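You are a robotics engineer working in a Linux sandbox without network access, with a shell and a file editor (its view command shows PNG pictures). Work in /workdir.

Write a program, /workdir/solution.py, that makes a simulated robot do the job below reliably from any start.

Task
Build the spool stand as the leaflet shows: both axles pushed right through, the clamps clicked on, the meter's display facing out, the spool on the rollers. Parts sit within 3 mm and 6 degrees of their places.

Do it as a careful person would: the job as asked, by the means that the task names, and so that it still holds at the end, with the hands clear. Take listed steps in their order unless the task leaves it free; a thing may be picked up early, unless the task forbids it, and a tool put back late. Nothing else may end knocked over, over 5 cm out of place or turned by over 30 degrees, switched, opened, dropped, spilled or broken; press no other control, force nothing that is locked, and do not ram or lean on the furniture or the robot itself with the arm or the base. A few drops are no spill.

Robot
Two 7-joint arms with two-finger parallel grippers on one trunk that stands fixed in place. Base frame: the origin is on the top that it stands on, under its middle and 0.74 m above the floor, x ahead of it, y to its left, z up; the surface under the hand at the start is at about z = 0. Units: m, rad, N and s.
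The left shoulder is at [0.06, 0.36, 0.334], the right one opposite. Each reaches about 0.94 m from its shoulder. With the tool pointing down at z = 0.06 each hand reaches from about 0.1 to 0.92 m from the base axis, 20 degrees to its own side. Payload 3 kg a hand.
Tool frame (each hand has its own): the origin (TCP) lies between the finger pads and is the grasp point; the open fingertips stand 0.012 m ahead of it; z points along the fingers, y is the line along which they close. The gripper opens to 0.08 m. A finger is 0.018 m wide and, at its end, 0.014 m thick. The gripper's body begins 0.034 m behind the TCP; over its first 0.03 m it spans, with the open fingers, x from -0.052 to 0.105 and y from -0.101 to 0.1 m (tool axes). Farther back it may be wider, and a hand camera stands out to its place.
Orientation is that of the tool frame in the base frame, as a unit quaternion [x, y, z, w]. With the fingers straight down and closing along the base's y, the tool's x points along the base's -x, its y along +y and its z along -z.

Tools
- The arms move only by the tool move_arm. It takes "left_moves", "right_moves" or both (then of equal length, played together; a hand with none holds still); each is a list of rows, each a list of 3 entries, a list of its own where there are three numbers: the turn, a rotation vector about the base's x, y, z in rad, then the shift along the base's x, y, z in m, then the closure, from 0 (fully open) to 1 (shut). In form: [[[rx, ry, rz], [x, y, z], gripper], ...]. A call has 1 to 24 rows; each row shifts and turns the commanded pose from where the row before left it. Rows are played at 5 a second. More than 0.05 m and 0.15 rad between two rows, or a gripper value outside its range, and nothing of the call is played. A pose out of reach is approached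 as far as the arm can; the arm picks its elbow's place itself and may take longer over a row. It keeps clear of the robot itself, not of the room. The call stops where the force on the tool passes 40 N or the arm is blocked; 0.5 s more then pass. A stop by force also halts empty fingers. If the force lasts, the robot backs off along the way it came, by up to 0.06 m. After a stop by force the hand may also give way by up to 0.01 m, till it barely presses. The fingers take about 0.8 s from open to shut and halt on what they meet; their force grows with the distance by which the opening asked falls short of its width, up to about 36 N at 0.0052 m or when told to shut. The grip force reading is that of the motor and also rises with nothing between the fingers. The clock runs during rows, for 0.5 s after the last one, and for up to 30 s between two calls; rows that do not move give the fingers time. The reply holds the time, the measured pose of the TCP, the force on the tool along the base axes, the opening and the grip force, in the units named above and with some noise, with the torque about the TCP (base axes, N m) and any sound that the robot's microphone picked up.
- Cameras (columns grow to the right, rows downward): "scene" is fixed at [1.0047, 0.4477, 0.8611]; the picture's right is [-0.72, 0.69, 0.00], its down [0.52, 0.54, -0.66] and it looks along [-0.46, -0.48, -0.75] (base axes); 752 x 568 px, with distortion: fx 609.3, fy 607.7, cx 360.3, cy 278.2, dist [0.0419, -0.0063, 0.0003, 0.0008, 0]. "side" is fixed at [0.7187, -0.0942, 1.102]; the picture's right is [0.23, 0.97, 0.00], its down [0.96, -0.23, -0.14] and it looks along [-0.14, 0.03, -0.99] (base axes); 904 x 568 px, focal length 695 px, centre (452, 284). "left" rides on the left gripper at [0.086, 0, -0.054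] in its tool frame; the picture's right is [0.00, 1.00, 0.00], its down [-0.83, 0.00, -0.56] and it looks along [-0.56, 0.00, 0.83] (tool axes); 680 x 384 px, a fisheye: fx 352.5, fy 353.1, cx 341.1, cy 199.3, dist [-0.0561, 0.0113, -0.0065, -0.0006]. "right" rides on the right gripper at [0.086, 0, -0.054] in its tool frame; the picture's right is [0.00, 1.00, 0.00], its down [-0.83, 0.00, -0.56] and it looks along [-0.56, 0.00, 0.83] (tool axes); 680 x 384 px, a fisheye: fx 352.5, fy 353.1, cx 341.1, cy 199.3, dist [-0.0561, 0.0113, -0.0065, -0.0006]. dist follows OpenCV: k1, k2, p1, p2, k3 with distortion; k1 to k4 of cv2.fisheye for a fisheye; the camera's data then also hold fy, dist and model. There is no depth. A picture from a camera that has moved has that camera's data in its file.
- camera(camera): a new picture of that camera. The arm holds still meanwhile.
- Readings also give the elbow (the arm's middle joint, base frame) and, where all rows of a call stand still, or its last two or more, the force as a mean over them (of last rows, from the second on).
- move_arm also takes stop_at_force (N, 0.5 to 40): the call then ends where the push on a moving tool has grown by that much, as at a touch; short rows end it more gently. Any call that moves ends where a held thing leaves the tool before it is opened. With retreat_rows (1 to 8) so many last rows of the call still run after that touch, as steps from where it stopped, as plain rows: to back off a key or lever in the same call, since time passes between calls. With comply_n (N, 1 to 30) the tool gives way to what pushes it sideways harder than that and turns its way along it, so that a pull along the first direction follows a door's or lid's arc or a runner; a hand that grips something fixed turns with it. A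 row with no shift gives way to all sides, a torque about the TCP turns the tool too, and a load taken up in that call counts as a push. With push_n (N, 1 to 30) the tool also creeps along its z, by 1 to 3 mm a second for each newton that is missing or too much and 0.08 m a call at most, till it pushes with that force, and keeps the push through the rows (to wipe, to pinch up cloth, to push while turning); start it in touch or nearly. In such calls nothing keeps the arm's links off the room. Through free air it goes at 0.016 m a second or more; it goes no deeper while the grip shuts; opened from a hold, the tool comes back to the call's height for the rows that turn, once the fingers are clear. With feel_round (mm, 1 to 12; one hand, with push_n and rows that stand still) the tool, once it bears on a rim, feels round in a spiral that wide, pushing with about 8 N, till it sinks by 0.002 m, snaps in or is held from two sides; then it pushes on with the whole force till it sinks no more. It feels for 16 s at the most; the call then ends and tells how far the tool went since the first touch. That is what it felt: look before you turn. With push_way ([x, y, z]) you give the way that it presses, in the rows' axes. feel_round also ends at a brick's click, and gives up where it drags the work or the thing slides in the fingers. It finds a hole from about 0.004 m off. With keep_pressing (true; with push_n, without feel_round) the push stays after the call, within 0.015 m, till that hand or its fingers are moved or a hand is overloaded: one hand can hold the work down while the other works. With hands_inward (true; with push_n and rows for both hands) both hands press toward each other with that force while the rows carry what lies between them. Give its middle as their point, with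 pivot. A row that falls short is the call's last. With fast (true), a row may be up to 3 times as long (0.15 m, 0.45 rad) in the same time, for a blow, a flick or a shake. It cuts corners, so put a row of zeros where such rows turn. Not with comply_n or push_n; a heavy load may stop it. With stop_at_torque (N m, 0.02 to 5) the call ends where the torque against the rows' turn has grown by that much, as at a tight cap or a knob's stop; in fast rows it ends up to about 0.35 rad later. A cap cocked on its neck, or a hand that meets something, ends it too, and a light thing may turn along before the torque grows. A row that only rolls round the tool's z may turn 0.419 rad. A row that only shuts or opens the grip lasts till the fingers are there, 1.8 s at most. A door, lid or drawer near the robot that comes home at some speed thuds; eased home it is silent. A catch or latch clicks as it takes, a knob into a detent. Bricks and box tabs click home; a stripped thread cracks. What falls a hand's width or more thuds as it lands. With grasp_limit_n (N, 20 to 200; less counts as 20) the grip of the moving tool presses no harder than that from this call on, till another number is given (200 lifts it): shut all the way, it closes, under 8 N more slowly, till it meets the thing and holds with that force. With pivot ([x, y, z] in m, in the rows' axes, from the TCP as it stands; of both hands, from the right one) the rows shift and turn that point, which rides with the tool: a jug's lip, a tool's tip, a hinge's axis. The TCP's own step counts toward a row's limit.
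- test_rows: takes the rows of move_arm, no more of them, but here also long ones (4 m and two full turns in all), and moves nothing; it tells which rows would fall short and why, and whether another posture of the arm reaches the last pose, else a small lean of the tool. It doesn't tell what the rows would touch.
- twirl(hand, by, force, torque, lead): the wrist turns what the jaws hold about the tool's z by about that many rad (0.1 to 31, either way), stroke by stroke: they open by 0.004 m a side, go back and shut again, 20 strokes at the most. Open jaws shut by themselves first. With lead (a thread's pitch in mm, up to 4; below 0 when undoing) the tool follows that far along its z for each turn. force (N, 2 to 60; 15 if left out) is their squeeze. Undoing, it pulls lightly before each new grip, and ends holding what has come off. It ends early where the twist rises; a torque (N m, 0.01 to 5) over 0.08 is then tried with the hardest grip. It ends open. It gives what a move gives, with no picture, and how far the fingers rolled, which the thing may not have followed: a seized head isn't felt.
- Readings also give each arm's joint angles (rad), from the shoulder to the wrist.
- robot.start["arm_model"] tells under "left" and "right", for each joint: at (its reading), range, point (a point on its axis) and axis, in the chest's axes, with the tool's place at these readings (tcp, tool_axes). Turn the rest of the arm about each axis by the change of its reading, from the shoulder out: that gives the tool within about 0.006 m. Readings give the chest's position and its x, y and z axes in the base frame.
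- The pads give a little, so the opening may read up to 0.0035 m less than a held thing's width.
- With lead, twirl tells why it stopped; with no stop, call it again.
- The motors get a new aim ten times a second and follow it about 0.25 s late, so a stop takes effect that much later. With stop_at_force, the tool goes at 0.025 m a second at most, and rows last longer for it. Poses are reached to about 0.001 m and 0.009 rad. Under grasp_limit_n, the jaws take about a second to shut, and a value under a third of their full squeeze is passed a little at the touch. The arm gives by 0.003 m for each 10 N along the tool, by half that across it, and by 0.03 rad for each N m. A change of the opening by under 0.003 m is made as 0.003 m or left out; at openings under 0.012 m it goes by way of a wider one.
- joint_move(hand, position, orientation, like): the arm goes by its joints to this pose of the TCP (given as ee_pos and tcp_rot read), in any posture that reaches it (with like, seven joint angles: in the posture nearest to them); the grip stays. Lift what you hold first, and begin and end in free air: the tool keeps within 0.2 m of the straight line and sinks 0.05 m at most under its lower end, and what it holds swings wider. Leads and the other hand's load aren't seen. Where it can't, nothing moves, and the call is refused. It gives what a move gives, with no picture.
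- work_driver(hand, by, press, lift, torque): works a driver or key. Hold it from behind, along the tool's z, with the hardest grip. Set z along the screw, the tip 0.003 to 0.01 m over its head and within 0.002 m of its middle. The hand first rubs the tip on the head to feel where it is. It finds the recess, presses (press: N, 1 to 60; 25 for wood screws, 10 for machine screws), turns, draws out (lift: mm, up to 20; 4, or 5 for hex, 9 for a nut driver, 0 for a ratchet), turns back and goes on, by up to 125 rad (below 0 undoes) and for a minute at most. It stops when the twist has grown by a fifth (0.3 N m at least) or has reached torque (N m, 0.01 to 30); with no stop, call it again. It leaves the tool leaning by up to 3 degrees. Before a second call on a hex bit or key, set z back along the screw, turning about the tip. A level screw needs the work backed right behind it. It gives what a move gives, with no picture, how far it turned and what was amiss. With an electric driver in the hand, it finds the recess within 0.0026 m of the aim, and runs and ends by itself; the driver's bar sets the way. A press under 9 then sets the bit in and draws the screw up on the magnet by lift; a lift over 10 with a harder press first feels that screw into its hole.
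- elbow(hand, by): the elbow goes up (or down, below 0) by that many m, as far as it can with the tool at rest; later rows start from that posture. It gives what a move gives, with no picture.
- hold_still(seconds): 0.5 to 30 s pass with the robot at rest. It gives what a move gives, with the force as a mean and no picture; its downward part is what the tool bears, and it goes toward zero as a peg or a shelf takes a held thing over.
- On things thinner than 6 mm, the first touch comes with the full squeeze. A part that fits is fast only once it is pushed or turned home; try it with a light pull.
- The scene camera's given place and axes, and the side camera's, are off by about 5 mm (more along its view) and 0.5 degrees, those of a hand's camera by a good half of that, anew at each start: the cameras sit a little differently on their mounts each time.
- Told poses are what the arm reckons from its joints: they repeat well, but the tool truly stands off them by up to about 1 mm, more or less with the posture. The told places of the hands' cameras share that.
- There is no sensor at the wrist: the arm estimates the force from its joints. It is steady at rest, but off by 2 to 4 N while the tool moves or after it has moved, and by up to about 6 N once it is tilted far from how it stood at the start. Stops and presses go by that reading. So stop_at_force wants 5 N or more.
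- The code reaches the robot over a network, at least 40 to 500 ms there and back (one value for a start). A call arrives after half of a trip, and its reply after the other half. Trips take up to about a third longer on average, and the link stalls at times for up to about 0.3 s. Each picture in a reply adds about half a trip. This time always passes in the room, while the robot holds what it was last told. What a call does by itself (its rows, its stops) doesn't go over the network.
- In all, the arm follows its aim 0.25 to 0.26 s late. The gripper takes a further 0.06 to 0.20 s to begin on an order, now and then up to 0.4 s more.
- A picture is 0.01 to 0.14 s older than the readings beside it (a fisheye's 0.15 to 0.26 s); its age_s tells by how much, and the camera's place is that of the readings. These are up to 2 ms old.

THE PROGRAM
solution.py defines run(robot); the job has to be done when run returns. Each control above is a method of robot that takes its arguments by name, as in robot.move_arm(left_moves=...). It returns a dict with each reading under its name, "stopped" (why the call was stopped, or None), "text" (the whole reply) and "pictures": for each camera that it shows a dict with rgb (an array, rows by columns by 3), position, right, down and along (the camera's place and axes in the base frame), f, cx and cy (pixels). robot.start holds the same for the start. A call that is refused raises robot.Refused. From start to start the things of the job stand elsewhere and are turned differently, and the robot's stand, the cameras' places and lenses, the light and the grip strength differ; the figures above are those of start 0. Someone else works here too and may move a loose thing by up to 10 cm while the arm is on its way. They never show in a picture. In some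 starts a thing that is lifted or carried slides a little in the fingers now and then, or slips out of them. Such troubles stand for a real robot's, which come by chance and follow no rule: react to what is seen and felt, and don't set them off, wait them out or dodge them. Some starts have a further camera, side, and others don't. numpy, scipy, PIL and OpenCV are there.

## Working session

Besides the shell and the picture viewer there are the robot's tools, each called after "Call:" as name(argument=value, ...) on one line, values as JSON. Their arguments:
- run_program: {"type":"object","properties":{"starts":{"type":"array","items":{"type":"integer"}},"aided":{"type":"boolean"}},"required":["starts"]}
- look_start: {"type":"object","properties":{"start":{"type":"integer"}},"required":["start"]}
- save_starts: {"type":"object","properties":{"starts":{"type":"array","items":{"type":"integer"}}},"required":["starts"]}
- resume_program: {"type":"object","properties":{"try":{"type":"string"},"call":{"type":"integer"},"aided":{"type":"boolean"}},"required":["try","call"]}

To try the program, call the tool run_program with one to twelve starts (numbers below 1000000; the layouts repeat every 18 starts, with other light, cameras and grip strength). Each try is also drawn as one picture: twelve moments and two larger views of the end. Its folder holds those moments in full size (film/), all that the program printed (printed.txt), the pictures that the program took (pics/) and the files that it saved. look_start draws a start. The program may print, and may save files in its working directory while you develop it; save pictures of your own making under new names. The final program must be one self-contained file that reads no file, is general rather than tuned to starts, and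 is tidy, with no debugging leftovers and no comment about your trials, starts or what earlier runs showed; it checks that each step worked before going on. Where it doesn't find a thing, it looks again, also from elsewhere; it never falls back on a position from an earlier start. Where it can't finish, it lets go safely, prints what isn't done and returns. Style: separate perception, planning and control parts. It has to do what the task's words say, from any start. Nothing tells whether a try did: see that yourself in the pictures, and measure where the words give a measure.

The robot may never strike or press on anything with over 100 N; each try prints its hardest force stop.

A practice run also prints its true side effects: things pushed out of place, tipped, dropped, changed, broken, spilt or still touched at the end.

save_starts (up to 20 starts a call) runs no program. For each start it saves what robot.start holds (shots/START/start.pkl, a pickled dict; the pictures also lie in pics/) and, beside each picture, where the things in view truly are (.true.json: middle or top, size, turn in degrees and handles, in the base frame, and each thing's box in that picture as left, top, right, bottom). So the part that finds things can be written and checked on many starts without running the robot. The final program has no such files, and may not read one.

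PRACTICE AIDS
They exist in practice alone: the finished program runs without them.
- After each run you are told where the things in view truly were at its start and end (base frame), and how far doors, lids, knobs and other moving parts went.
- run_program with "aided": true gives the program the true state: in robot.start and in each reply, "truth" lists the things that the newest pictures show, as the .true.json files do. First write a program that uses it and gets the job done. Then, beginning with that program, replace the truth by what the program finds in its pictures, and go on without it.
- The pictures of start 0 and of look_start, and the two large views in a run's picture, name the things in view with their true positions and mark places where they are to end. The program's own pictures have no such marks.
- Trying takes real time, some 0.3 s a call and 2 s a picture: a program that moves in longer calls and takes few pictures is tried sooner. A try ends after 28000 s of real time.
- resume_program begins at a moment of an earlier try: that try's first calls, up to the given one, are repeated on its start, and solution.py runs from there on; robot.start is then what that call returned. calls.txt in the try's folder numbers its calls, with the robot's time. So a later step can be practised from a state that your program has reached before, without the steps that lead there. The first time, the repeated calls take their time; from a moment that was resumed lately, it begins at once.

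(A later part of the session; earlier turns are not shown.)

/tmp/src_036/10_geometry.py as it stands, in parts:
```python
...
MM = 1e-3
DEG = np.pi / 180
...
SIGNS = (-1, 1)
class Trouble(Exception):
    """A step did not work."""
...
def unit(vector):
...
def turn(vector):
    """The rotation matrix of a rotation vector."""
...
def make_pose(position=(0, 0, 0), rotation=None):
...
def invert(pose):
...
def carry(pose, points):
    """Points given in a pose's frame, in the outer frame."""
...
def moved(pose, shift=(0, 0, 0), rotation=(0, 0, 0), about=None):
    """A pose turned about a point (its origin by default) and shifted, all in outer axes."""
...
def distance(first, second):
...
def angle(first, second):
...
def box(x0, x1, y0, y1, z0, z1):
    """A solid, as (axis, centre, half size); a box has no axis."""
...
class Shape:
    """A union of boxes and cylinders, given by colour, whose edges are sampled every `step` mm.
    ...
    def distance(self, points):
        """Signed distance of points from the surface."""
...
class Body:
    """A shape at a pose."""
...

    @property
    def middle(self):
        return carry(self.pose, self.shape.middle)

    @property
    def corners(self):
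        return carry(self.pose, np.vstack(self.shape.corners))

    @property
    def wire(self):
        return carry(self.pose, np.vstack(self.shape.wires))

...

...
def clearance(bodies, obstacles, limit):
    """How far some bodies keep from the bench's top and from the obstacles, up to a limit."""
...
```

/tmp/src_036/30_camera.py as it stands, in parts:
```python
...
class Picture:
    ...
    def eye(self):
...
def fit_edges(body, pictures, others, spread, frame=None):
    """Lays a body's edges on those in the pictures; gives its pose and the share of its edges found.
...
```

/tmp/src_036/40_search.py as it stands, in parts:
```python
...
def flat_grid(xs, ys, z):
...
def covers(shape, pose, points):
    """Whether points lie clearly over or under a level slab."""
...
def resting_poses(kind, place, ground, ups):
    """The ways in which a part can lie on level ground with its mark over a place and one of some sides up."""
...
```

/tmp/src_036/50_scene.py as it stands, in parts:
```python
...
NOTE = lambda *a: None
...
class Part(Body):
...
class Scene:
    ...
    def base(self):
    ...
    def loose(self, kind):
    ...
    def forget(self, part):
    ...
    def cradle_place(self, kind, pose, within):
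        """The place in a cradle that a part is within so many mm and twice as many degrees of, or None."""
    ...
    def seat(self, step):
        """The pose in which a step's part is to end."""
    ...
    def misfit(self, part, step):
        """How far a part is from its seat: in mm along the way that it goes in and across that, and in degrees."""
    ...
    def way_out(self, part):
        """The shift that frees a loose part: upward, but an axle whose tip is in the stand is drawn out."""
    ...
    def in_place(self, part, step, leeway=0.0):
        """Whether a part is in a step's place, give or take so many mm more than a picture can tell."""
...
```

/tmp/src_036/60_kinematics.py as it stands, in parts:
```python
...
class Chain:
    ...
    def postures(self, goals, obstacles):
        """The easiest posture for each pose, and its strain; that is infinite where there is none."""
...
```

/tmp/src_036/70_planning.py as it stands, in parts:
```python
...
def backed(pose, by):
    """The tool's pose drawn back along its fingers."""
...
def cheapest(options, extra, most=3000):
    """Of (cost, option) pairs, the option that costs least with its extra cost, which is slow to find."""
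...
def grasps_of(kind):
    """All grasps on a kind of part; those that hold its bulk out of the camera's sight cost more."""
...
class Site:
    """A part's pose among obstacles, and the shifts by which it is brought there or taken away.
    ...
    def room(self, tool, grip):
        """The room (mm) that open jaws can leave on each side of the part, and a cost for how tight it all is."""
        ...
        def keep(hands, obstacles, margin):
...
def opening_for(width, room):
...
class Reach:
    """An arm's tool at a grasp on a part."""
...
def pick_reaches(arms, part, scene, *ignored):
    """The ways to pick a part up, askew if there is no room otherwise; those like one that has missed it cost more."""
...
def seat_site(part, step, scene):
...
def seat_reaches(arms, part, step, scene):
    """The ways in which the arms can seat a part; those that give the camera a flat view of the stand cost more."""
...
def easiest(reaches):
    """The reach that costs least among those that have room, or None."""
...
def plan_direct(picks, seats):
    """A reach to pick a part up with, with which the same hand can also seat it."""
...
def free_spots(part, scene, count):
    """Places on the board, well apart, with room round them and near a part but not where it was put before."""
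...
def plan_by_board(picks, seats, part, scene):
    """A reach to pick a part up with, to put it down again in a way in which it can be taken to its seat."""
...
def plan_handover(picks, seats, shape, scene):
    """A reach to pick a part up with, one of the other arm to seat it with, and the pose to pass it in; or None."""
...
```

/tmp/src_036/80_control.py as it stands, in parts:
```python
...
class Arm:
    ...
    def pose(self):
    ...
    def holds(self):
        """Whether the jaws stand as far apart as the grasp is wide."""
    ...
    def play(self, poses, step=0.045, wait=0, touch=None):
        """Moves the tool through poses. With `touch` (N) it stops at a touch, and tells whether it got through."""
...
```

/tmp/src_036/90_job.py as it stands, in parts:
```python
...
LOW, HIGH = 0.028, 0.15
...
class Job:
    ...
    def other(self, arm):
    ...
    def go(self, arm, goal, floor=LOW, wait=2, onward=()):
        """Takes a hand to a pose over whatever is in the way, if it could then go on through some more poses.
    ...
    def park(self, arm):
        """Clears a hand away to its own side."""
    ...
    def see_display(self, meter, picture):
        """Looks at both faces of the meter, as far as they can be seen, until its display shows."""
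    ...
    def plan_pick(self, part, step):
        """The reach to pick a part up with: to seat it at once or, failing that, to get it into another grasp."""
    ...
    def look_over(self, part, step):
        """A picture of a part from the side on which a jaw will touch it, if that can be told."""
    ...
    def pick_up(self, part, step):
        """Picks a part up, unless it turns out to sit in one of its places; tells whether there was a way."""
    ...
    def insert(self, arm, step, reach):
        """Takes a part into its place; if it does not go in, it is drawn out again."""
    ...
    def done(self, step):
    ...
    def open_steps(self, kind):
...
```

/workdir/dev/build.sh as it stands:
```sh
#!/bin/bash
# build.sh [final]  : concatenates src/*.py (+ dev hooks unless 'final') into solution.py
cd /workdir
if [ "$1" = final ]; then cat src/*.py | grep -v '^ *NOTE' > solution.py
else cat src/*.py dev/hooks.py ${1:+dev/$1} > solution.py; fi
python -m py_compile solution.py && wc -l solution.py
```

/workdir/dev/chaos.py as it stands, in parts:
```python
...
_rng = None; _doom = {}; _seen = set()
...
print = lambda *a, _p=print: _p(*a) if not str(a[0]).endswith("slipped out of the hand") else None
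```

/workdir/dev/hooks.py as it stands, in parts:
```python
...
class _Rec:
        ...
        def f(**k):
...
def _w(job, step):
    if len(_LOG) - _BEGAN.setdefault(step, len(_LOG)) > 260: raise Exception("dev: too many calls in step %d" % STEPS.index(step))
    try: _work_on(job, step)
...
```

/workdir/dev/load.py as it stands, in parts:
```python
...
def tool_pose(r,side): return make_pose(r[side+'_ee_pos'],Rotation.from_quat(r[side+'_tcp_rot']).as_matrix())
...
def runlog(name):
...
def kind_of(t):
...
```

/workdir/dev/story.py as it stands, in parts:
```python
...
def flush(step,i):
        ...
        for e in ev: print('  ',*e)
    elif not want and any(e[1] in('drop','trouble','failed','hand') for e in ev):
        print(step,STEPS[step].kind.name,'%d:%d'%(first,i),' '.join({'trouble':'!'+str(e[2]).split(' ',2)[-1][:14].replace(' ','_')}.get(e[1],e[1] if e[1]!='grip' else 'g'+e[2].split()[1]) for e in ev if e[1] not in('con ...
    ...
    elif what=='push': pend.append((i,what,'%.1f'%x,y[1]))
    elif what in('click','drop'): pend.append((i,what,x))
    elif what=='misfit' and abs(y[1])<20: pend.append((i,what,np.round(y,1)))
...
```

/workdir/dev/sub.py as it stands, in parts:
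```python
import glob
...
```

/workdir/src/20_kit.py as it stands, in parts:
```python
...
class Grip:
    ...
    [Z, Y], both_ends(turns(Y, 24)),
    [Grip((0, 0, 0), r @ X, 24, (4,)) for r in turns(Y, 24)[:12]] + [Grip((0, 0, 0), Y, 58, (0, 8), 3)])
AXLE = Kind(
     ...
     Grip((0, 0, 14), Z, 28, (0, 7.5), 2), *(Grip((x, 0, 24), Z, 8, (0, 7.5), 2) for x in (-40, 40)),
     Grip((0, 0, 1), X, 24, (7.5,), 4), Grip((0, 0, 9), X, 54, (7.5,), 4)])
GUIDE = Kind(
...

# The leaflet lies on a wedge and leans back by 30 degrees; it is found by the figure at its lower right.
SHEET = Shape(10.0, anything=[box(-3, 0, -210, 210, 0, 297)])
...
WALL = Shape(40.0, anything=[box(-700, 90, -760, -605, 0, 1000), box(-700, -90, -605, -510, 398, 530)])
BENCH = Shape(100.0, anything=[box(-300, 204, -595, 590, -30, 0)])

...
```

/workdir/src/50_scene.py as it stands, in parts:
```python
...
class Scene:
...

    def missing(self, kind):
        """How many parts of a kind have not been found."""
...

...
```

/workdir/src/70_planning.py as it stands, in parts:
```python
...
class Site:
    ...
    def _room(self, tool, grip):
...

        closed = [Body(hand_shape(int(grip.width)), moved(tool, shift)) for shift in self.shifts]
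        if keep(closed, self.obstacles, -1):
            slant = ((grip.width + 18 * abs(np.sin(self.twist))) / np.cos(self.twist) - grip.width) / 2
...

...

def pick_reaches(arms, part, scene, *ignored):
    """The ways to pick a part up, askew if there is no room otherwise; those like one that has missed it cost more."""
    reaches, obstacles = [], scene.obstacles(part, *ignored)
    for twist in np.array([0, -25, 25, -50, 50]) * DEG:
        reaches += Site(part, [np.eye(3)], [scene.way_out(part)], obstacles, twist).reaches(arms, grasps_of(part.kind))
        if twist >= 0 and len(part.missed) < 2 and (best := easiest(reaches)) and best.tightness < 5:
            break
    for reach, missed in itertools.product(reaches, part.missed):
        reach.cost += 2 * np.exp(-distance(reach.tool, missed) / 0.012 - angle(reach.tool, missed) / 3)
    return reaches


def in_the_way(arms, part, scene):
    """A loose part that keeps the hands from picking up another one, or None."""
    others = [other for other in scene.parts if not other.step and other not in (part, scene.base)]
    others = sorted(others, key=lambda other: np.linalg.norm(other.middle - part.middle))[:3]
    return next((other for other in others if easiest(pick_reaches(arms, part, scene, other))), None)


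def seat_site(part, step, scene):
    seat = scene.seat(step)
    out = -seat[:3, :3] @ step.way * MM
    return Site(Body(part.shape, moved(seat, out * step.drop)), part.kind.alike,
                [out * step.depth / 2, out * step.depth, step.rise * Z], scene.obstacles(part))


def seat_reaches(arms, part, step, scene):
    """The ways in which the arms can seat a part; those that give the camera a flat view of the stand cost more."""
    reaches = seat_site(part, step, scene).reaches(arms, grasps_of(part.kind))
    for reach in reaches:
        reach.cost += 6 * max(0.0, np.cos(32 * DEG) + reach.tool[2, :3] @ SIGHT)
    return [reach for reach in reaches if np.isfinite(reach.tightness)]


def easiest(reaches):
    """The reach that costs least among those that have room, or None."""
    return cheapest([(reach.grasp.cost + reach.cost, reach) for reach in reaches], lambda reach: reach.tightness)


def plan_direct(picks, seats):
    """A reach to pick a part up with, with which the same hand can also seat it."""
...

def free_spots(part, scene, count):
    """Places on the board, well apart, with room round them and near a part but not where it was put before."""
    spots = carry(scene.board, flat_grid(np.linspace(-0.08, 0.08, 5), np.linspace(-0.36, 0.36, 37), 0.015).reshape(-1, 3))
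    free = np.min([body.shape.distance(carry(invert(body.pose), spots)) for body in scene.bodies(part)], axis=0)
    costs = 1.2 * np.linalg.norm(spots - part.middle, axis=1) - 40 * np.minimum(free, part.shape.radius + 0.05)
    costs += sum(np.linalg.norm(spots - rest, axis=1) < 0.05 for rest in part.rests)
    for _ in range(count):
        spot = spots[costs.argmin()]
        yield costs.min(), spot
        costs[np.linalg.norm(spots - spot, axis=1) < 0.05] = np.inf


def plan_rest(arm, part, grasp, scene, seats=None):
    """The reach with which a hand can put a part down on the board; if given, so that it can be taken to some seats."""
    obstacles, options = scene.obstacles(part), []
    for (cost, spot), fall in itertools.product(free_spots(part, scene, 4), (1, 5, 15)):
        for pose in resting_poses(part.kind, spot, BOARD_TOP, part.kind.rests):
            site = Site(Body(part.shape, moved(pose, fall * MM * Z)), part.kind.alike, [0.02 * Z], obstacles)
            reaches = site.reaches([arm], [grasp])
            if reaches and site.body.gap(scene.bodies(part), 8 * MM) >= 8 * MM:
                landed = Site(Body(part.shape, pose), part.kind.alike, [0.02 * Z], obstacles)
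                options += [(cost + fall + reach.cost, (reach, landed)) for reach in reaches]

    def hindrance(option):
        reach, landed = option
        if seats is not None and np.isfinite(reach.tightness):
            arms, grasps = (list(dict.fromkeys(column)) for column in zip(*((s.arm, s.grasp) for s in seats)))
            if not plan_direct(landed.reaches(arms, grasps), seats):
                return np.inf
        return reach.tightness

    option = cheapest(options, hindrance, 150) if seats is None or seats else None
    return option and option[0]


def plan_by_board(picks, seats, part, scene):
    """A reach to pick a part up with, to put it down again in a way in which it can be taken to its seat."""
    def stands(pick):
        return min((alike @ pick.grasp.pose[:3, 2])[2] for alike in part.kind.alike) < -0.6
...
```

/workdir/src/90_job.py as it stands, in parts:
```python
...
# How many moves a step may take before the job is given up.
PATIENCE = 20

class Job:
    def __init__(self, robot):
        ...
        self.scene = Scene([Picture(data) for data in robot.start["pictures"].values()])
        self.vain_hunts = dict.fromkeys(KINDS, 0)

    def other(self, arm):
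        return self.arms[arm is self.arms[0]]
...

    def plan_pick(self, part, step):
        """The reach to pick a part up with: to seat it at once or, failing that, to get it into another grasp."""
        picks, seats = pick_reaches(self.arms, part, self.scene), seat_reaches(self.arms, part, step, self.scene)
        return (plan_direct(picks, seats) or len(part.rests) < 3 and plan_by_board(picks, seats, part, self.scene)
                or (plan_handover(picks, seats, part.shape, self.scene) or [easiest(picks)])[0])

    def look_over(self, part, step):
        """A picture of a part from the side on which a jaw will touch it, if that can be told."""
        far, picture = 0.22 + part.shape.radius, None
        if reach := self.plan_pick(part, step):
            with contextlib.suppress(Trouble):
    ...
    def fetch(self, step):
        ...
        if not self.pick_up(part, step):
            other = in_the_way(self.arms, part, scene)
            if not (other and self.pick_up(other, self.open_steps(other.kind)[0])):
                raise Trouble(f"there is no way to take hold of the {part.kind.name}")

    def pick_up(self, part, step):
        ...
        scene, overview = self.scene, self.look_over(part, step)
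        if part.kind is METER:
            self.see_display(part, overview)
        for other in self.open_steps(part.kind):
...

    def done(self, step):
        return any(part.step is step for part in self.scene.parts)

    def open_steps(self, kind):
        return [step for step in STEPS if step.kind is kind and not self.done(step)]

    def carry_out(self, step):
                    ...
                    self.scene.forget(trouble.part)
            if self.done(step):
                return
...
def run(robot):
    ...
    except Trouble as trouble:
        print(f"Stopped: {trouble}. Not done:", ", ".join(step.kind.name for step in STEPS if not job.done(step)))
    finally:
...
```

```bash
cd /workdir && export OMP_NUM_THREADS=1 && python - <<'E'
import sys; sys.path.insert(0,'dev')
from sub import *
sub('20',"""    [Grip((0, 0, 0), r @ X, 24, (4,)) for r in turns(Y, 24)[:12]] + [Grip((0, 0, 0), Y, 58, (0, 8), 3)])""",
"""    [*(Grip((0, y, 0), r @ X, 24, (4,), abs(y) / 4) for y in (0, -14, 14) for r in turns(Y, 24)[:12]),
     Grip((0, 0, 0), Y, 58, (0, 8), 3)])""")
sub('20',"""     Grip((0, 0, 1), X, 24, (7.5,), 4), Grip((0, 0, 9), X, 54, (7.5,), 4)])""",
"""     Grip((0, 0, 1), X, 24, (7.5,), 4), Grip((0, 0, 9), X, 54, (7.5,), 4),
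     *(Grip((x, 0, 24), Y, 12, (2, 7), 4) for x in (-52, 52))])""")
sub('20',"""BENCH = Shape(""","""BENCH = Shape(""")
sub('20',"""# The leaflet lies on a wedge""","""# The ground beside the stand that the axles are pushed in over, in the base's frame.
LANE = Shape(20.0, anything=[box(-70, 70, 57, 180, 0, 20)])

# The leaflet lies on a wedge""")
sub('70',"""        closed = [Body(hand_shape(int(grip.width)), moved(tool, shift)) for shift in self.shifts]
        if keep(closed, self.obstacles, -1):""","""        gripping, *closed = (Body(hand_shape(int(grip.width)), moved(tool, shift)) for shift in (0 * Z, *self.shifts))
        if keep([gripping, *closed], self.obstacles, -1):""")
between('70','''    @property
    def opening(self):
        return opening_for(self.grasp''','''    @property
    def tightness''','''    @property
    def opening(self):
        return opening_for(self.grasp.grip.width, self.site.room(self.tool, self.grasp.grip)[0])

    def raised(self, by):
        """The same reach with the part so much higher."""
        site = self.site
        site = Site(Body(site.body.shape, moved(site.body.pose, by * Z)), site.alike, site.shifts, site.obstacles)
        return Reach(self.arm, self.grasp, moved(self.tool, by * Z), self.cost, site)

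''')
between('70','def pick_reaches','def seat_site','''def pick_reaches(arms, part, scene, *ignored):
    """The ways to pick a part up, askew if there is no room otherwise, and unlike those that have missed it."""
    def failures(reach):
        return sum(np.exp(-distance(reach.tool, tool) / 0.012 - angle(reach.tool, tool) / 3) for tool in part.missed)

    reaches, obstacles = [], scene.obstacles(part, *ignored)
    for twist in np.array([0, -25, 25, -50, 50]) * DEG:
        site = Site(part, [np.eye(3)], [scene.way_out(part)], obstacles, twist)
        reaches += [replace(reach, cost=reach.cost + 2 * failures(reach))
                    for reach in site.reaches(arms, grasps_of(part.kind)) if failures(reach) < 1.5]
        if twist >= 0 and len(part.missed) < 2 and (best := easiest(reaches)) and best.tightness < 5:
            break
    return reaches


def in_the_way(arms, part, step, scene):
    """A loose part that keeps the hands from picking up another one or from seating it, or None."""
    others = [other for other in scene.parts if not other.step and other not in (part, scene.base)]
    if seat_reaches(arms, part, step, scene):
        place, ways = part.middle, lambda other: pick_reaches(arms, part, scene, other)
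    else:
        place, ways = scene.seat(step)[:3, 3], lambda other: seat_reaches(arms, part, step, scene, other)
    others = sorted(others, key=lambda other: np.linalg.norm(other.middle - place))[:4]
    return next((other for other in others if easiest(ways(other))), None)


def open_tracks(part, scene, tried):
    """Level shifts by which a part could be pushed, each with a cost for the room that it then lacks."""
    others = scene.bodies(part)
    wedged = min(part.gap(others, 0.03), 0) - 1.5 * MM
    for way in (yaw @ scene.board[:3, 0] for yaw in turns(Z, 12)):
        for far in np.arange(1, 6) * 0.01:
            body = Body(part.shape, moved(part.pose, far * way))
            gap = body.gap(others, 0.03)
            if gap < wedged or not covers(BENCH, scene.board, body.middle + 0.04 * way):
                break
            if far > 0.025:
                yield 3 * sum(max(0.0, way @ unit(shift)) for shift in tried) - 200 * gap - 20 * far, far * way


def plan_shove(arms, part, scene, tried):
    """An arm, a pose for its shut fingers beside a part, and a shift that pushes the part into the open; or None."""
    hand, obstacles, heights = hand_shape(0), scene.obstacles(part), part.corners[:, 2]
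    leans = [np.zeros(3), *(s * 25 * DEG * axis for s in SIGNS for axis in (X, Y))]

    def start(way, tip, rotation):
        """Where the fingers stand clear of the part, on their way to bringing their tips to a point in it."""
        tools = (make_pose(tip - far * way - 0.012 * rotation[:, 2], rotation) for far in np.arange(0, 0.1, 0.004))
        return next((tool for tool in tools if part.gap([Body(hand, tool)], 2 * MM) >= 2 * MM), None)

    def blocked(option):
        arm, shift, tip, rotation = option
        tool = start(unit(shift), tip, rotation)
        if tool is None or part.gap([Body(hand, moved(tool, shift / 3))], MM) > 0:
            return np.inf
        coming = [Body(hand, backed(tool, by)) for by in (0.015, 0.04)]
        going = [Body(hand, moved(tool, share * shift)) for share in (0, 0.25, 0.5, 0.75, 1)]
        if clearance(going, obstacles, MM) < MM or clearance(coming, [part, *obstacles], MM) < MM:
            return np.inf
        return arm.chain.postures(tool[None], obstacles)[1][0]

    options = []
    for (cost, shift), aside, share in itertools.product(open_tracks(part, scene, tried), (0, -0.6, 0.6), (0.3, 0.7)):
        tip = part.middle + aside * part.shape.radius * np.cross(Z, unit(shift))
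        tip[2] = heights.min() + share * np.ptp(heights)
        facing = turn(np.arctan2(shift[1], shift[0]) * Z)
        options += [(cost + abs(aside) + share + np.linalg.norm(lean), (arm, shift, tip, facing @ yaw @ turn(lean) @ DOWN))
                    for arm in arms for yaw in turns(Z, 4) for lean in leans]
    if option := cheapest(options, blocked, 6000):
        arm, shift, tip, rotation = option
        return arm, start(unit(shift), tip, rotation), shift
    return None


''')
sub('70',"def seat_site(part, step, scene):","def seat_site(part, step, scene, *ignored):")
sub('70',"step.rise * Z], scene.obstacles(part))","step.rise * Z], scene.obstacles(part, *ignored))")
sub('70',"def seat_reaches(arms, part, step, scene):","def seat_reaches(arms, part, step, scene, *ignored):")
sub('70',"reaches = seat_site(part, step, scene).reaches(arms, grasps_of(part.kind))","reaches = seat_site(part, step, scene, *ignored).reaches(arms, grasps_of(part.kind))")
between('70','def free_spots','def plan_by_board','''def free_spots(part, scene, count):
    """Places on the board, well apart, with room round them and near a part but not where it was put before."""
    spots = carry(scene.board, flat_grid(np.linspace(-0.08, 0.08, 5), np.linspace(-0.36, 0.36, 37), 0.015).reshape(-1, 3))
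    bodies = scene.bodies(part)
    if scene.loose(AXLE) and part.kind is not next(step for step in STEPS if not scene.holds(step)).kind:
        bodies.append(Body(LANE, scene.base.pose))
    free = np.min([body.shape.distance(carry(invert(body.pose), spots)) for body in bodies], axis=0)
    costs = 1.2 * np.linalg.norm(spots - part.middle, axis=1) - 40 * np.minimum(free, part.shape.radius + 0.05)
    costs += sum(np.linalg.norm(spots - rest, axis=1) < 0.05 for rest in part.rests)
    for _ in range(count):
        spot = spots[costs.argmin()]
        yield costs.min(), spot
        costs[np.linalg.norm(spots - spot, axis=1) < 0.05] = np.inf


def plan_rest(arm, part, grasp, scene, seats=None):
    """The reach with which a hand can put a part down on the board; if given, so that it can be taken to some seats."""
    @lru_cache(maxsize=None)
    def serves(site):
        arms, grasps = (list(dict.fromkeys(column)) for column in zip(*((seat.arm, seat.grasp) for seat in seats)))
        return bool(plan_direct(site.reaches(arms, grasps), seats))

    def hindrance(option):
        reach, site = option
        return reach.tightness if seats is None or np.isinf(reach.tightness) or seats and serves(site) else np.inf

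    obstacles, options = scene.obstacles(part), []
    for (cost, spot), up in itertools.product(free_spots(part, scene, 4), part.kind.rests):
        bodies = [Body(part.shape, pose) for pose in resting_poses(part.kind, spot, BOARD_TOP, [up])]
        reaches = [reach for body in bodies if body.gap(scene.bodies(part), 8 * MM) >= 8 * MM
                   for reach in Site(body, part.kind.alike, [0.02 * Z], obstacles).reaches([arm], [grasp])]
        options += [(cost + fall + reach.cost, (reach.raised(fall * MM), reach.site))
                    for reach in sorted(reaches, key=lambda reach: reach.cost)[:20] for fall in (1, 5, 15)]
    option = cheapest(options, hindrance)
    return option and option[0]


''')
sub('50','''    def missing(self, kind):''','''    def holds(self, step):
        """Whether a step's part sits in the stand."""
        return any(part.step is step for part in self.parts)

    def missing(self, kind):''')
sub('90','''    def done(self, step):
        return any(part.step is step for part in self.scene.parts)

''','')
sub('90','not self.done(step)','not self.scene.holds(step)',0)
sub('90','if self.done(step)','if self.scene.holds(step)')
sub('90','not job.done(step)','not job.scene.holds(step)')
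sub('90','PATIENCE = 20','PATIENCE = 36')
sub('90','''        self.vain_hunts = dict.fromkeys(KINDS, 0)
''','''        self.vain_hunts = dict.fromkeys(KINDS, 0)
        self.shoves = {kind: [] for kind in KINDS}
''')
between('90','    def plan_pick','    def look_over','''    def plan_pick(self, part, step):
        """The reach to pick a part up with: for a step, to seat it at once or else to get it into another grasp."""
        picks = pick_reaches(self.arms, part, self.scene)
        if part.kind is not step.kind:
            return easiest(picks)
        seats = seat_reaches(self.arms, part, step, self.scene)
        return seats and (plan_direct(picks, seats) or len(part.rests) < 3 and plan_by_board(picks, seats, part, self.scene)
                          or (plan_handover(picks, seats, part.shape, self.scene) or [easiest(picks)])[0])

''')
sub('90','''            other = in_the_way(self.arms, part, scene)
            if not (other and self.pick_up(other, self.open_steps(other.kind)[0])):
                raise Trouble(f"there is no way to take hold of the {part.kind.name}")
''','''            other = in_the_way(self.arms, part, step, scene)
            if not (other and self.pick_up(other, step)):
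                self.shove(part)

    def shove(self, part):
        """Pushes a part that can't be gripped a little way into the open, with the jaws shut."""
        plan = plan_shove(self.arms, part, self.scene, self.shoves[part.kind])
        NOTE("shove", part, part.pose, 0, plan and plan[1:])
        if not plan:
            part.missed = ()
            raise Trouble(f"there is no way to take hold of the {part.kind.name}")
        arm, tool, shift = plan
        self.shoves[part.kind].append(shift)
        self.park(self.other(arm))
        arm.opening = 0
        self.go(arm, backed(tool, 0.045), HIGH if arm.parked else LOW, onward=[tool, moved(tool, shift)])
        self.scene.forget(part)
        if arm.play([tool], step=0.004, touch=8):
            arm.shift(shift, step=0.004, touch=6)
        arm.shift(-0.045 * arm.aim[:3, 2], step=0.012)
''')
sub('90','''        if part.kind is METER:
            self.see_display(part, overview)''','''        if part.kind is step.kind is METER:
            self.see_display(part, overview)''')
E
grep -n "^from\|^import" src/10_geometry.py; grep -n "\.done(" -r dev/*.py src | head
```

```text
6:import contextlib
7:import itertools
8:from dataclasses import dataclass
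9:from functools import cached_property, lru_cache
11:import cv2
12:import numpy as np
13:from scipy.ndimage import gaussian_filter1d
14:from scipy.spatial.transform import Rotation
dev/seat_eval.py:16:        if not job.done(step): continue
```

```bash
cd /workdir && export OMP_NUM_THREADS=1 && python - <<'E'
import sys; sys.path.insert(0,'dev')
from sub import *
sub('10',"from dataclasses import dataclass","from dataclasses import dataclass, replace")
sub('70','''def free_spots(part, scene, count):''','''def free_spots(part, scene, bodies, count):''')
sub('70','''    bodies = scene.bodies(part)
    if scene.loose(AXLE) and part.kind is not next(step for step in STEPS if not scene.holds(step)).kind:
        bodies.append(Body(LANE, scene.base.pose))
''','')
sub('70','''    obstacles, options = scene.obstacles(part), []
    for (cost, spot), up in itertools.product(free_spots(part, scene, 4), part.kind.rests):
        bodies = [Body(part.shape, pose) for pose in resting_poses(part.kind, spot, BOARD_TOP, [up])]
        reaches = [reach for body in bodies if body.gap(scene.bodies(part), 8 * MM) >= 8 * MM
''','''    obstacles, others, options = scene.obstacles(part), scene.bodies(part), []
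    if seats is None and scene.loose(AXLE):
        others.append(Body(LANE, scene.base.pose))
    for (cost, spot), up in itertools.product(free_spots(part, scene, others, 4), part.kind.rests):
        bodies = [Body(part.shape, pose) for pose in resting_poses(part.kind, spot, BOARD_TOP, [up])]
        reaches = [reach for body in bodies if body.gap(others, 8 * MM) >= 8 * MM
''')
sub('70','''        site = self.site
        site = Site(Body(site.body.shape, moved(site.body.pose, by * Z)), site.alike, site.shifts, site.obstacles)
        return Reach(self.arm, self.grasp, moved(self.tool, by * Z), self.cost, site)
''','''        body = Body(self.site.body.shape, moved(self.site.body.pose, by * Z))
        site = Site(body, self.site.alike, self.site.shifts, self.site.obstacles)
        return replace(self, tool=moved(self.tool, by * Z), site=site)
''')
E
sed -i 's/job.done(step)/job.scene.holds(step)/' dev/seat_eval.py
cat > /tmp/a.py <<'E'
import sys; sys.path.insert(0,'/workdir/dev')
from t_plan import *
def T(name,f):
    t=time.time(); r=f(); print(name,'%.1fs'%(time.time()-t),r if not isinstance(r,Reach) else (short(r),r.tightness,six(r.tool).round())); return r
job,step=job_at('037_start87',537); s=job.scene; arm=job.arms[1]
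T('rest',lambda:plan_rest(arm,arm.load,arm.grasp,s,seat_reaches(job.arms,arm.load,step,s)))
job,step=job_at('037_start87',405); s=job.scene; part=min(s.loose(ROLLER),key=lambda p:-p.middle[0])
T('roller pick',lambda:job.plan_pick(part,step))
job,step=job_at('037_start90',210); s=job.scene; arm=job.arms[1]
r=T('cart rest',lambda:plan_rest(arm,arm.load,arm.grasp,s,seat_reaches(job.arms,arm.load,step,s))); print(r and r.site.body.pose[2,:3])
job,step=job_at('037_start80',390); s=job.scene; part=min(s.loose(AXLE),key=lambda p:p.middle[1])
T('axle pick',lambda:job.plan_pick(part,step)); T('way',lambda:in_the_way(job.arms,part,step,s).kind.name)
job,step=job_at('037_start106',625); s=job.scene; part=s.loose(CLAMP)[0]
T('clamp pick',lambda:job.plan_pick(part,step)); p=T('shove',lambda:(lambda p:p and (p[0].side,six(p[1]).round(),p[2]))(plan_shove(job.arms,part,s,[])))
job,step=job_at('036_start87',282); s=job.scene; part=s.loose(CHEEK)[0]
p=T('shove',lambda:(lambda p:p and (p[0].side,six(p[1]).round(),p[2]))(plan_shove(job.arms,part,s,[])))
job,step=job_at('037_start83',513); s=job.scene; part=min(s.loose(AXLE),key=lambda p:p.middle[0])
for k in range(5):
    r=T('axle',lambda:job.plan_pick(part,step))
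    if not r: break
    part.missed+=(r.tool,)
p=T('shove',lambda:(lambda p:p and (p[0].side,six(p[1]).round(),p[2]))(plan_shove(job.arms,part,s,[])))
E
python /tmp/a.py
```

```text
rest 5.0s ('rX24(0, 0, 0)/7', 0.3, array([ 436.,  100.,   23.,   99., -143.,    6.]))
roller pick 3.2s ('rX24(0, 14, 0)/24', 0.0, array([ 428., -254.,   29., -105., -120.,  -23.]))
cart rest 2.9s None
None
axle pick 1.5s []
way 4.4s guide
clamp pick 3.9s ('lY12(52, 0, 24)/60', 1.5, array([ 523.,  -21.,   35.,   46., -113.,   26.]))
shove 84.8s ('left', array([ 545.,   -6.,   27.,  -60., -144.,  -13.]), array([-0.04, -0.04, -0.  ]))
shove 75.7s ('right', array([ 586., -134.,   26.,  -79., -136.,  -17.]), array([-0.03, -0.02,  0.  ]))
axle 3.6s ('rX18(0, 53.5, 0)/18', 5.0, array([ 499.,  146.,   22., -132.,  103.,   21.]))
axle 3.5s ('rX18(0, 53.5, 0)/18', 5.0, array([ 499.,  146.,   22., -132.,  103.,   21.]))
axle 5.0s ('rX18(0, 53.5, 0)/18', 5.0, array([ 499.,  146.,   22., -170.,   38.,   27.]))
axle 6.7s ('rX7(0, 10, 0)/3', 1.5, array([ 509.,  105.,   22., -141.,  109.,    4.]))
axle 7.2s ('rX7(0, 10, 0)/3', 1.5, array([ 509.,  105.,   22., -141.,  109.,    4.]))
shove 1.5s ('right', array([532., 111.,  25., 156., -90.,   0.]), array([-0.04, -0.02, -0.  ]))
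```

```bash
cd /workdir && export OMP_NUM_THREADS=1 && cat > /tmp/a.py <<'E'
import sys; sys.path.insert(0,'/workdir/dev')
from t_plan import *
log,notes=runlog('037_start90')
for n in notes:
    if n[1]=='state' and 185<n[0]<255:
        st=n[5]; p=[q for q in st['parts'] if q[0]=='cartridge'][0]
        print(n[0],six(p[1]).round(),'up',p[1][2,:3].round(1),[a[5] and six(a[5][0]).round() for a in st['arms']],[tool_pose(a[0],s)[2,:3].round(1) for a,s in zip(st['arms'],('left','right'))])
E
python /tmp/a.py; timeout 560 python dev/t_plan.py 3 cartridge meter
```

```text
190 [ 495. -124.   42.  -67.  -71.  -66.] up [ 1.  0. -0.] [array([  6.,   0.,  14., -69., -69.,  69.]), None] [array([ 0.,  0., -1.]), array([ 0., -0., -1.])]
196 [451. 118.  22. -36. -85. -35.] up [ 1. -0.  0.] [None, None] [array([-0.,  0., -1.]), array([ 0., -0., -1.])]
210 [452. 118.  42. -36. -85. -35.] up [ 1. -0. -0.] [None, array([  6.,   0.,  24., 166.,  -0., -69.])] [array([ 0., -0., -1.]), array([ 0.7,  0. , -0.7])]
218 [385. 175.  22. 115. -23. 115.] up [ 1.  0. -0.] [None, None] [array([ 0., -0., -1.]), array([ 0.7, -0. , -0.7])]
233 [387. 174.  43. 114. -21. 115.] up [1. 0. 0.] [array([  5.,   0.,  25., 166.,  -0., -69.]), None] [array([ 0.7, -0. , -0.7]), array([ 0.,  0., -1.])]
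240 [559. 108.  20.   0.  -0.  23.] up [0. 0. 1.] [None, None] [array([-0.7,  0. , -0.7]), array([ 0.,  0., -1.])]
253 [558. 103.  30. -12.  -1.  23.] up [-0.  -0.2  1. ] [None, array([ -1.,   0.,  27.,   0., 180.,   0.])] [array([-0.,  0., -1.]), array([ 0. , -0.2, -1. ])]
cartridge [0. 0. 1.] ok 2/3 picks [0, 1, 1] hand 0 1s
     [0.48 0.31] 52 NO PICK
cartridge [1. 0. 0.] ok 3/3 picks [3, 3, 2] hand 0 15s
cartridge [0. 1. 0.] ok 3/3 picks [2, 3, 2] hand 3 8s
cartridge [-0. -0. -1.] ok 3/3 picks [2, 2, 2] hand 3 6s
meter [0. 0. 1.] ok 3/3 picks [1, 1, 1] hand 0 2s
meter [1. 0. 0.] ok 3/3 picks [3, 3, 2] hand 3 19s
meter [-1. -0. -0.] ok 3/3 picks [2, 2, 2] hand 3 11s
meter [-0. -0. -1.] ok 3/3 picks [2, 2, 2] hand 3 11s
meter [0. 1. 0.] ok 3/3 picks [2, 2, 2] hand 0 16s
```

```bash
cd /workdir && export OMP_NUM_THREADS=1 && cat >> dev/chaos.py <<'E'
_pick_up = Job.pick_up; _SHOVED = set()
def _pu(job, part, step):
    if part.kind is step.kind and step in _seen and step not in _SHOVED and job.scene.cradle_place(part.kind, part.pose, 9) is None:
        _SHOVED.add(step)
        if _rng.random() < 0.35 and not any(job.scene.in_place(part, o) for o in job.open_steps(part.kind)):
            job.look_over(part, step); job.shove(part); return True
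    return _pick_up(job, part, step)
Job.pick_up = _pu
E
sed -i 's/> 260: raise/> 420: raise/' dev/hooks.py
sed -i "s/elif what in('click','drop'): pend.append((i,what,x))/elif what in('click','drop'): pend.append((i,what,x))\n    elif what=='shove': pend.append((i,what,y and (y[1]*1000).round()))/; s/any(e\[1\] in('drop',/any(e[1] in('shove','drop',/" dev/story.py; dev/build.sh chaos.py
```

```text
2391 solution.py
```

Call:
run_program(starts=[87,90], aided=true)

```text
start 87: the program ran to its end; ended at 1269 s after 628 calls; force stops 0; side effects: none; picture: runs/038_start87/film.png
truly, at the start (base frame, m): side cheek middle [0.55, -0.455, 0.027], turned 90.0 degrees; side cheek middle [0.55, -0.393, 0.027], turned 90.0 degrees; red bearing middle [0.589, -0.315, 0.019], turned 0.0 degrees; red bearing middle [0.589, -0.255, 0.019], turned 0.0 degrees; red bearing middle [0.519, -0.315, 0.019], turned 0.0 degrees; red bearing middle [0.519, -0.255, 0.019], turned 0.0 degrees; flanged roller middle [0.429, -0.285, 0.026], turned 0.0 degrees; knobbed axle middle [0.594, 0.172, 0.021], turned 0.0 degrees; flanged roller middle [0.359, -0.285, 0.026], turned 0.0 degrees; knobbed axle middle [0.534, 0.172, 0.021], turned 0.0 degrees; desiccant cartridge middle [0.57, -0.185, 0.022], turned 90.0 degrees; humidity meter middle [0.579, 0.346, 0.024], turned 37.0 degrees; filament guide middle [0.42, -0.185, 0.048], turned 90.0 degrees; sample spool middle [0.41, 0.27, 0.08], turned -142.0 degrees; bearing clamp middle [0.395, -0.455, 0.022], turned 90.0 degrees; bearing clamp middle [0.395, -0.393, 0.022], turned 90.0 degrees
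truly, at the end (base frame, m): side cheek middle [0.5, -0.096, 0.036], turned 90.0 degrees; side cheek middle [0.5, -0.024, 0.036], turned 90.0 degrees; red bearing middle [0.54, -0.096, 0.052], turned 0.0 degrees; red bearing middle [0.54, -0.024, 0.052], turned 0.0 degrees; red bearing middle [0.459, -0.097, 0.052], turned 0.0 degrees; red bearing middle [0.46, -0.024, 0.052], turned 0.0 degrees; flanged roller middle [0.459, -0.06, 0.051], turned 0.0 degrees; knobbed axle middle [0.54, -0.055, 0.051], turned 169.0 degrees; flanged roller middle [0.541, -0.06, 0.051], turned 0.0 degrees; knobbed axle middle [0.459, -0.056, 0.051], turned 0.0 degrees; desiccant cartridge middle [0.5, -0.06, 0.032], turned 90.0 degrees; humidity meter middle [0.583, -0.06, 0.034], turned 90.0 degrees; filament guide middle [0.415, -0.06, 0.058], turned 90.0 degrees; sample spool middle [0.5, -0.059, 0.122], turned 0.0 degrees; bearing clamp middle [0.5, -0.096, 0.058], turned 90.0 degrees; bearing clamp middle [0.5, -0.024, 0.058], turned 90.0 degrees
calls 628 pics 127 cpu 197

start 90: the program ran to its end; ended at 1158 s after 636 calls; force stops 0; side effects: none; picture: runs/038_start90/film.png
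truly, at the start (base frame, m): side cheek middle [0.55, -0.405, 0.027], turned 90.0 degrees; side cheek middle [0.55, -0.343, 0.027], turned 90.0 degrees; red bearing middle [0.589, -0.265, 0.019], turned 0.0 degrees; red bearing middle [0.589, -0.205, 0.019], turned 0.0 degrees; red bearing middle [0.519, -0.265, 0.019], turned 0.0 degrees; red bearing middle [0.519, -0.205, 0.019], turned 0.0 degrees; flanged roller middle [0.429, -0.235, 0.026], turned 0.0 degrees; knobbed axle middle [0.594, 0.222, 0.021], turned 0.0 degrees; flanged roller middle [0.359, -0.235, 0.026], turned 0.0 degrees; knobbed axle middle [0.534, 0.222, 0.021], turned 0.0 degrees; desiccant cartridge middle [0.57, -0.135, 0.022], turned 90.0 degrees; humidity meter middle [0.553, 0.408, 0.024], turned 125.0 degrees; filament guide middle [0.42, -0.135, 0.048], turned 90.0 degrees; sample spool middle [0.41, 0.32, 0.08], turned -142.0 degrees; bearing clamp middle [0.395, -0.405, 0.022], turned 90.0 degrees; bearing clamp middle [0.395, -0.343, 0.022], turned 90.0 degrees
truly, at the end (base frame, m): side cheek middle [0.5, -0.046, 0.036], turned 90.0 degrees; side cheek middle [0.5, 0.026, 0.036], turned 90.0 degrees; red bearing middle [0.54, -0.047, 0.052], turned -1.0 degrees; red bearing middle [0.54, 0.026, 0.052], turned 0.0 degrees; red bearing middle [0.459, -0.047, 0.052], turned 0.0 degrees; red bearing middle [0.459, 0.026, 0.052], turned 0.0 degrees; flanged roller middle [0.459, -0.01, 0.051], turned 0.0 degrees; knobbed axle middle [0.54, -0.006, 0.051], turned -179.0 degrees; flanged roller middle [0.541, -0.01, 0.051], turned 0.0 degrees; knobbed axle middle [0.459, -0.006, 0.051], turned 0.0 degrees; desiccant cartridge middle [0.5, -0.01, 0.032], turned 90.0 degrees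; humidity meter middle [0.583, -0.01, 0.034], turned 90.0 degrees; filament guide middle [0.415, -0.01, 0.058], turned 90.0 degrees; sample spool middle [0.5, -0.01, 0.122], turned 0.0 degrees; bearing clamp middle [0.5, -0.046, 0.058], turned 90.0 degrees; bearing clamp middle [0.5, 0.026, 0.058], turned 90.0 degrees
roller: the right arm can't reach there
roller: the roller is not where it was
calls 636 pics 126 cpu 201
```

```bash
cd /workdir && export OMP_NUM_THREADS=1 && python dev/story.py 038_start87 | cut -c1-200; python dev/story.py 038_start90 | cut -c1-200; cat > /tmp/ax.py <<'E'
import sys; sys.path.insert(0,'/workdir/dev')
from load import *
import os
for pat in sys.argv[1:]:
  for d in sorted(glob.glob('runs/'+pat)):
    n=os.path.basename(d)
    if not os.path.exists(d+'/log.pkl'): continue
    log,notes=runlog(n); hist={}; 
    step_at=[(q[0],q[4]) for q in notes if q[1]=='state']
    for i,c in enumerate(log):
        T=c[2].get('truth') or []
        ch=[np.array(t['centre']) for t in T if kind_of(t)=='cheek' and t['centre'][2]>0.034]
        if len(ch)<2: continue
        mid=(ch[0]+ch[1])/2; ax=unit(ch[0]-ch[1]); ax*=np.sign(ax[1]); ex=np.cross(ax,Z)
        for t in T:
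            if kind_of(t)=='axle' and abs(t['centre'][2]-0.051)<0.002:
                o=np.array(t['centre'])-mid
                if o@ax<0.012:
                    h=hist.setdefault(int(np.sign(o@ex)),[]); v=round(o@ax*1000-3.5,1)
                    if not h or abs(h[-1][1]-v)>0.6: h.append((next((s for j,s in step_at if j>=i),None),float(v)))
    print(n,*[' '.join('%s:%.1f'%p for p in h)+' |' for h in hist.values()])
E
python /tmp/ax.py '034_*' '03[678]_*'
```

```text
2 cheek 77:141 gY12 !slipped_out_of found gY12 seated
7 roller 233:342 gX24 !slipped_out_of found shove found gX24 seated
12 clamp 437:487 gY12 !slipped_out_of found gY12 seated
13 guide 487:567 gX12 !slipped_out_of seated seated found gX12 seated
0 cartridge 0:98 gY36 !slipped_out_of seated seated found gY36 seated
8 roller 268:397 gX24 !slipped_out_of found shove !arm_can't_reac !is_not_where_i found gY58 gX24 seated
13 guide 503:571 gX12 !slipped_out_of seated seated found gX12 seated
034_start72 9:-0.5 9:1.5 10:0.5 10:2.5 11:1.5 | 10:-1.0 10:0.5 12:-0.5 12:0.5 13:-0.5 13:0.3 |
034_start73 9:-1.0 9:0.5 10:-1.0 10:0.5 | 10:-1.0 10:0.5 |
034_start74 9:-1.0 9:0.5 10:-1.0 10:0.5 11:1.5 11:0.5 14:1.1 14:0.5 | 10:-1.0 10:0.5 14:-0.3 14:0.5 |
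034_start75 9:0.5 9:-0.5 10:0.5 11:1.5 11:-0.0 12:0.7 | 10:-1.0 10:0.5 11:1.5 11:2.1 11:1.1 12:0.5 |
034_start76 9:-0.0 10:-1.0 10:0.5 15:1.5 | 10:-1.0 10:0.5 |
034_start77 9:-1.0 9:0.5 10:-1.0 10:0.5 11:1.3 11:0.5 12:1.3 | 10:-1.0 10:0.5 |
034_start80 9:-1.0 9:-0.0 10:-1.0 10:0.5 11:1.5 11:0.5 | 10:-1.0 10:0.5 11:1.5 |
034_start82 9:-0.5 9:0.5 10:-1.0 10:0.5 11:1.5 11:0.5 12:1.1 | 10:-1.0 10:0.5 |
034_start83 9:-0.4 9:1.0 10:-1.0 10:0.5 11:1.5 11:-0.0 12:0.7 | 10:-1.0 10:0.5 12:1.2 12:0.5 |
034_start87 9:-1.0 9:0.5 10:-1.0 10:0.5 11:1.5 11:0.5 | 10:-1.0 10:0.5 11:1.5 11:0.5 |
034_start88 9:-0.7 9:0.0 10:-0.7 10:0.0 12:0.8 13:0.0 15:0.7 | 10:-0.7 10:0.7 11:0.0 11:0.7 11:0.0 12:0.7 12:-0.0 13:0.7 14:0.0 |
034_start89
036_start87
036_start88 9:-0.7 9:0.0 10:-0.7 10:0.0 11:1.5 11:-0.2 11:1.5 12:0.7 12:1.3 12:0.7 | 10:-1.4 10:0.0 12:0.7 12:-0.0 |
037_start101 9:-1.0 9:0.5 10:-1.0 10:0.5 11:1.5 11:0.5 | 10:-1.0 10:0.5 12:1.1 15:0.5 |
037_start106 9:-0.7 9:0.7 10:-0.7 10:0.7 | 10:1.4 10:-1.4 10:0.7 11:0.0 |
037_start80
037_start82 9:-0.4 9:1.1 10:-0.4 10:1.0 11:-0.2 11:0.5 | 10:-1.6 10:-0.1 11:1.4 |
037_start83
037_start87
037_start89 9:-1.0 9:0.5 10:-1.0 10:0.5 11:3.0 12:2.3 | 10:-1.0 10:0.5 11:3.0 14:2.3 |
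037_start90
037_start91 9:-1.0 9:0.5 10:-1.0 10:0.5 | 10:-1.0 10:0.5 |
037_start93 9:-1.0 9:0.5 10:-1.0 10:0.5 | 10:-1.0 10:0.5 11:1.5 11:0.3 11:1.3 11:0.5 |
037_start95 9:-0.4 9:1.0 10:1.6 10:-0.5 10:0.5 11:1.5 11:-0.1 | 10:-0.5 10:0.5 11:1.5 11:2.1 11:1.1 12:0.5 12:1.1 |
037_start96 9:-1.0 9:0.5 10:-1.0 10:0.5 12:-0.5 14:0.5 | 10:-1.0 10:0.5 13:-0.5 14:0.5 |
038_start87 9:-1.0 9:0.5 10:-1.0 10:0.5 11:1.5 11:0.5 | 10:-1.0 10:0.5 11:2.5 11:1.5 |
038_start90 9:-0.5 9:0.5 10:-1.0 10:0.5 | 10:-1.0 10:0.5 |
```

```bash
cd /workdir && export OMP_NUM_THREADS=1 && sed -n 12,40p dev/notes.py | cut -c1-220; cat > /tmp/a.py <<'E'
import sys; sys.path.insert(0,'/workdir/dev')
from load import *
from notes import picture_at
import os
for d in sorted(glob.glob('runs/034_*')+glob.glob('runs/03[678]_*')):
    n=os.path.basename(d)
    log,notes=runlog(n); ends=[q[0] for q in notes if q[1]=='state' and q[4]==12]
    if not ends or not any(q[1]=='state' and q[4]==13 for q in notes): continue
    i=ends[-1]; job,_=job_at(n,i); s=job.scene
    while log[i][0]!='camera': i-=1
    pic=picture_at(log,notes,i); pic=pic[0] if isinstance(pic,tuple) else pic
    T=log[i][2]['truth']; ch=[np.array(t['centre']) for t in T if kind_of(t)=='cheek']; out=[]
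    for a in [p for p in s.seated if p.kind is AXLE]:
        pose,f=fit_edges(a,[pic],s.bodies(a),(0.7,2,0.3,0.1,0.1,0.3))
        al=s.misfit(Part(a.shape,pose,AXLE),a.step)[0]
        ts=[t for t in T if kind_of(t)=='axle']; t=min(ts,key=lambda t:np.linalg.norm(t['centre']-a.middle)) if ts else None
        tr=(np.array(t['centre'])-sum(ch)/2)@s.base.pose[:3,1]*1000-3.5 if t and len(ch)==2 else np.nan
        out.append('f%.2f est %.1f true %.1f'%(f,al,tr))
    print(n,*out,sep=' | ')
E
python /tmp/a.py
```

```text
    m=carry(pose,KIND[kind].shape.middle); T=[t for t in (log[i][2].get('truth') or []) if kind_of(t)==kind]
    if not T: return None
    t=min(T,key=lambda t:np.linalg.norm(np.array(t['centre'])-m)); return (m-t['centre'])*1000
def picture_at(log,notes,i):
    while log[i][0]!='camera': i-=1
    side=log[i][1]['camera']; ms=[n[3] for n in notes if n[1]=='mount' and n[5]==side and n[0]<=max(i,25)]
    return Picture(unpack(log[i][2])['pictures'][side],ms[-1] if ms else np.eye(4))
if __name__=='__main__':
    log,notes=runlog(sys.argv[1]); a=sys.argv[2:]
    if a and a[0]=='-p':
        ims=[]; labs=[]
        for i in map(int,a[1].split(',')):
            ns=[n for n in notes if n[0]==i and n[2] in KIND and n[1] not in('misfit',)]
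            last={}
            for n in ns: last[(n[1],n[2],len(last) if n[1]=='cheek' else 0)]=Body(KIND[n[2]].shape,n[3])
            ims.append(overlay(picture_at(log,notes,i),list(last.values()) if len(a)<3 else [])); labs.append(i)
        sheet(ims,2,labels=labs)
    else:
        lo,hi=0,1e9
        if a and ':' in a[0]: lo,hi=map(int,a.pop(0).split(':'))
        for i,what,kind,pose,x,y in notes:
            if lo<=i<=hi and (what not in('go','mount','cheek','load','state') and not a or what in a or kind in a and what not in('cheek',)):
                e=truth_err(log,i,kind,pose) if what not in('push','click','misfit') else None
                print(i,what,kind or '', (str(np.round(six(pose),1)) if what in('stand','mount') else ''),fmt(x),fmt(y),'' if e is None else 'err '+str(np.round(e,1)))
034_start72 | f0.77 est 1.5 true 1.7 | f0.80 est 0.3 true 0.3
034_start73 | f0.81 est 0.6 true 0.5 | f0.65 est 0.1 true 0.5
034_start74 | f0.75 est 0.5 true 0.6 | f0.77 est -0.7 true 0.4
034_start75 | f0.82 est 0.3 true 0.5 | f0.70 est 1.0 true 0.5
034_start76 | f0.70 est 0.9 true 0.4 | f0.65 est -0.4 true 0.6
034_start77 | f0.72 est 0.7 true 0.5 | f0.85 est 0.7 true 0.5
034_start80 | f0.76 est 0.6 true 0.5 | f0.85 est 1.0 true 1.5
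034_start82 | f0.77 est 0.8 true 0.3 | f0.76 est 0.4 true 0.7
034_start83 | f0.79 est 0.6 true 0.4 | f0.75 est 0.4 true 0.6
034_start87 | f0.74 est 0.4 true 0.5 | f0.84 est 0.8 true 0.5
034_start88 | f0.85 est 0.6 true 0.2 | f0.71 est 0.4 true 0.5
036_start88 | f0.75 est 0.3 true -0.3 | f0.80 est 0.3 true 0.3
037_start101 | f0.88 est 0.6 true 0.6 | f0.85 est 0.5 true 0.4
037_start82 | f0.75 est 0.7 true 0.6 | f0.87 est 1.1 true 1.4
037_start89 | f0.86 est 2.7 true 2.6 | f0.95 est 2.7 true 2.4
037_start91 | f0.76 est 0.8 true 0.3 | f0.66 est 0.2 true 0.7
037_start93 | f0.78 est 0.5 true 0.6 | f0.86 est 1.4 true 0.4
037_start95 | f0.77 est 1.1 true 0.6 | f0.95 est 0.9 true 0.4
037_start96 | f0.80 est 0.3 true -0.6 | f0.86 est 0.5 true 0.6
038_start87 | f0.82 est 0.7 true 0.6 | f1.00 est 1.5 true 1.4
038_start90 | f0.79 est 0.9 true 0.4 | f0.86 est 0.4 true 0.6
```

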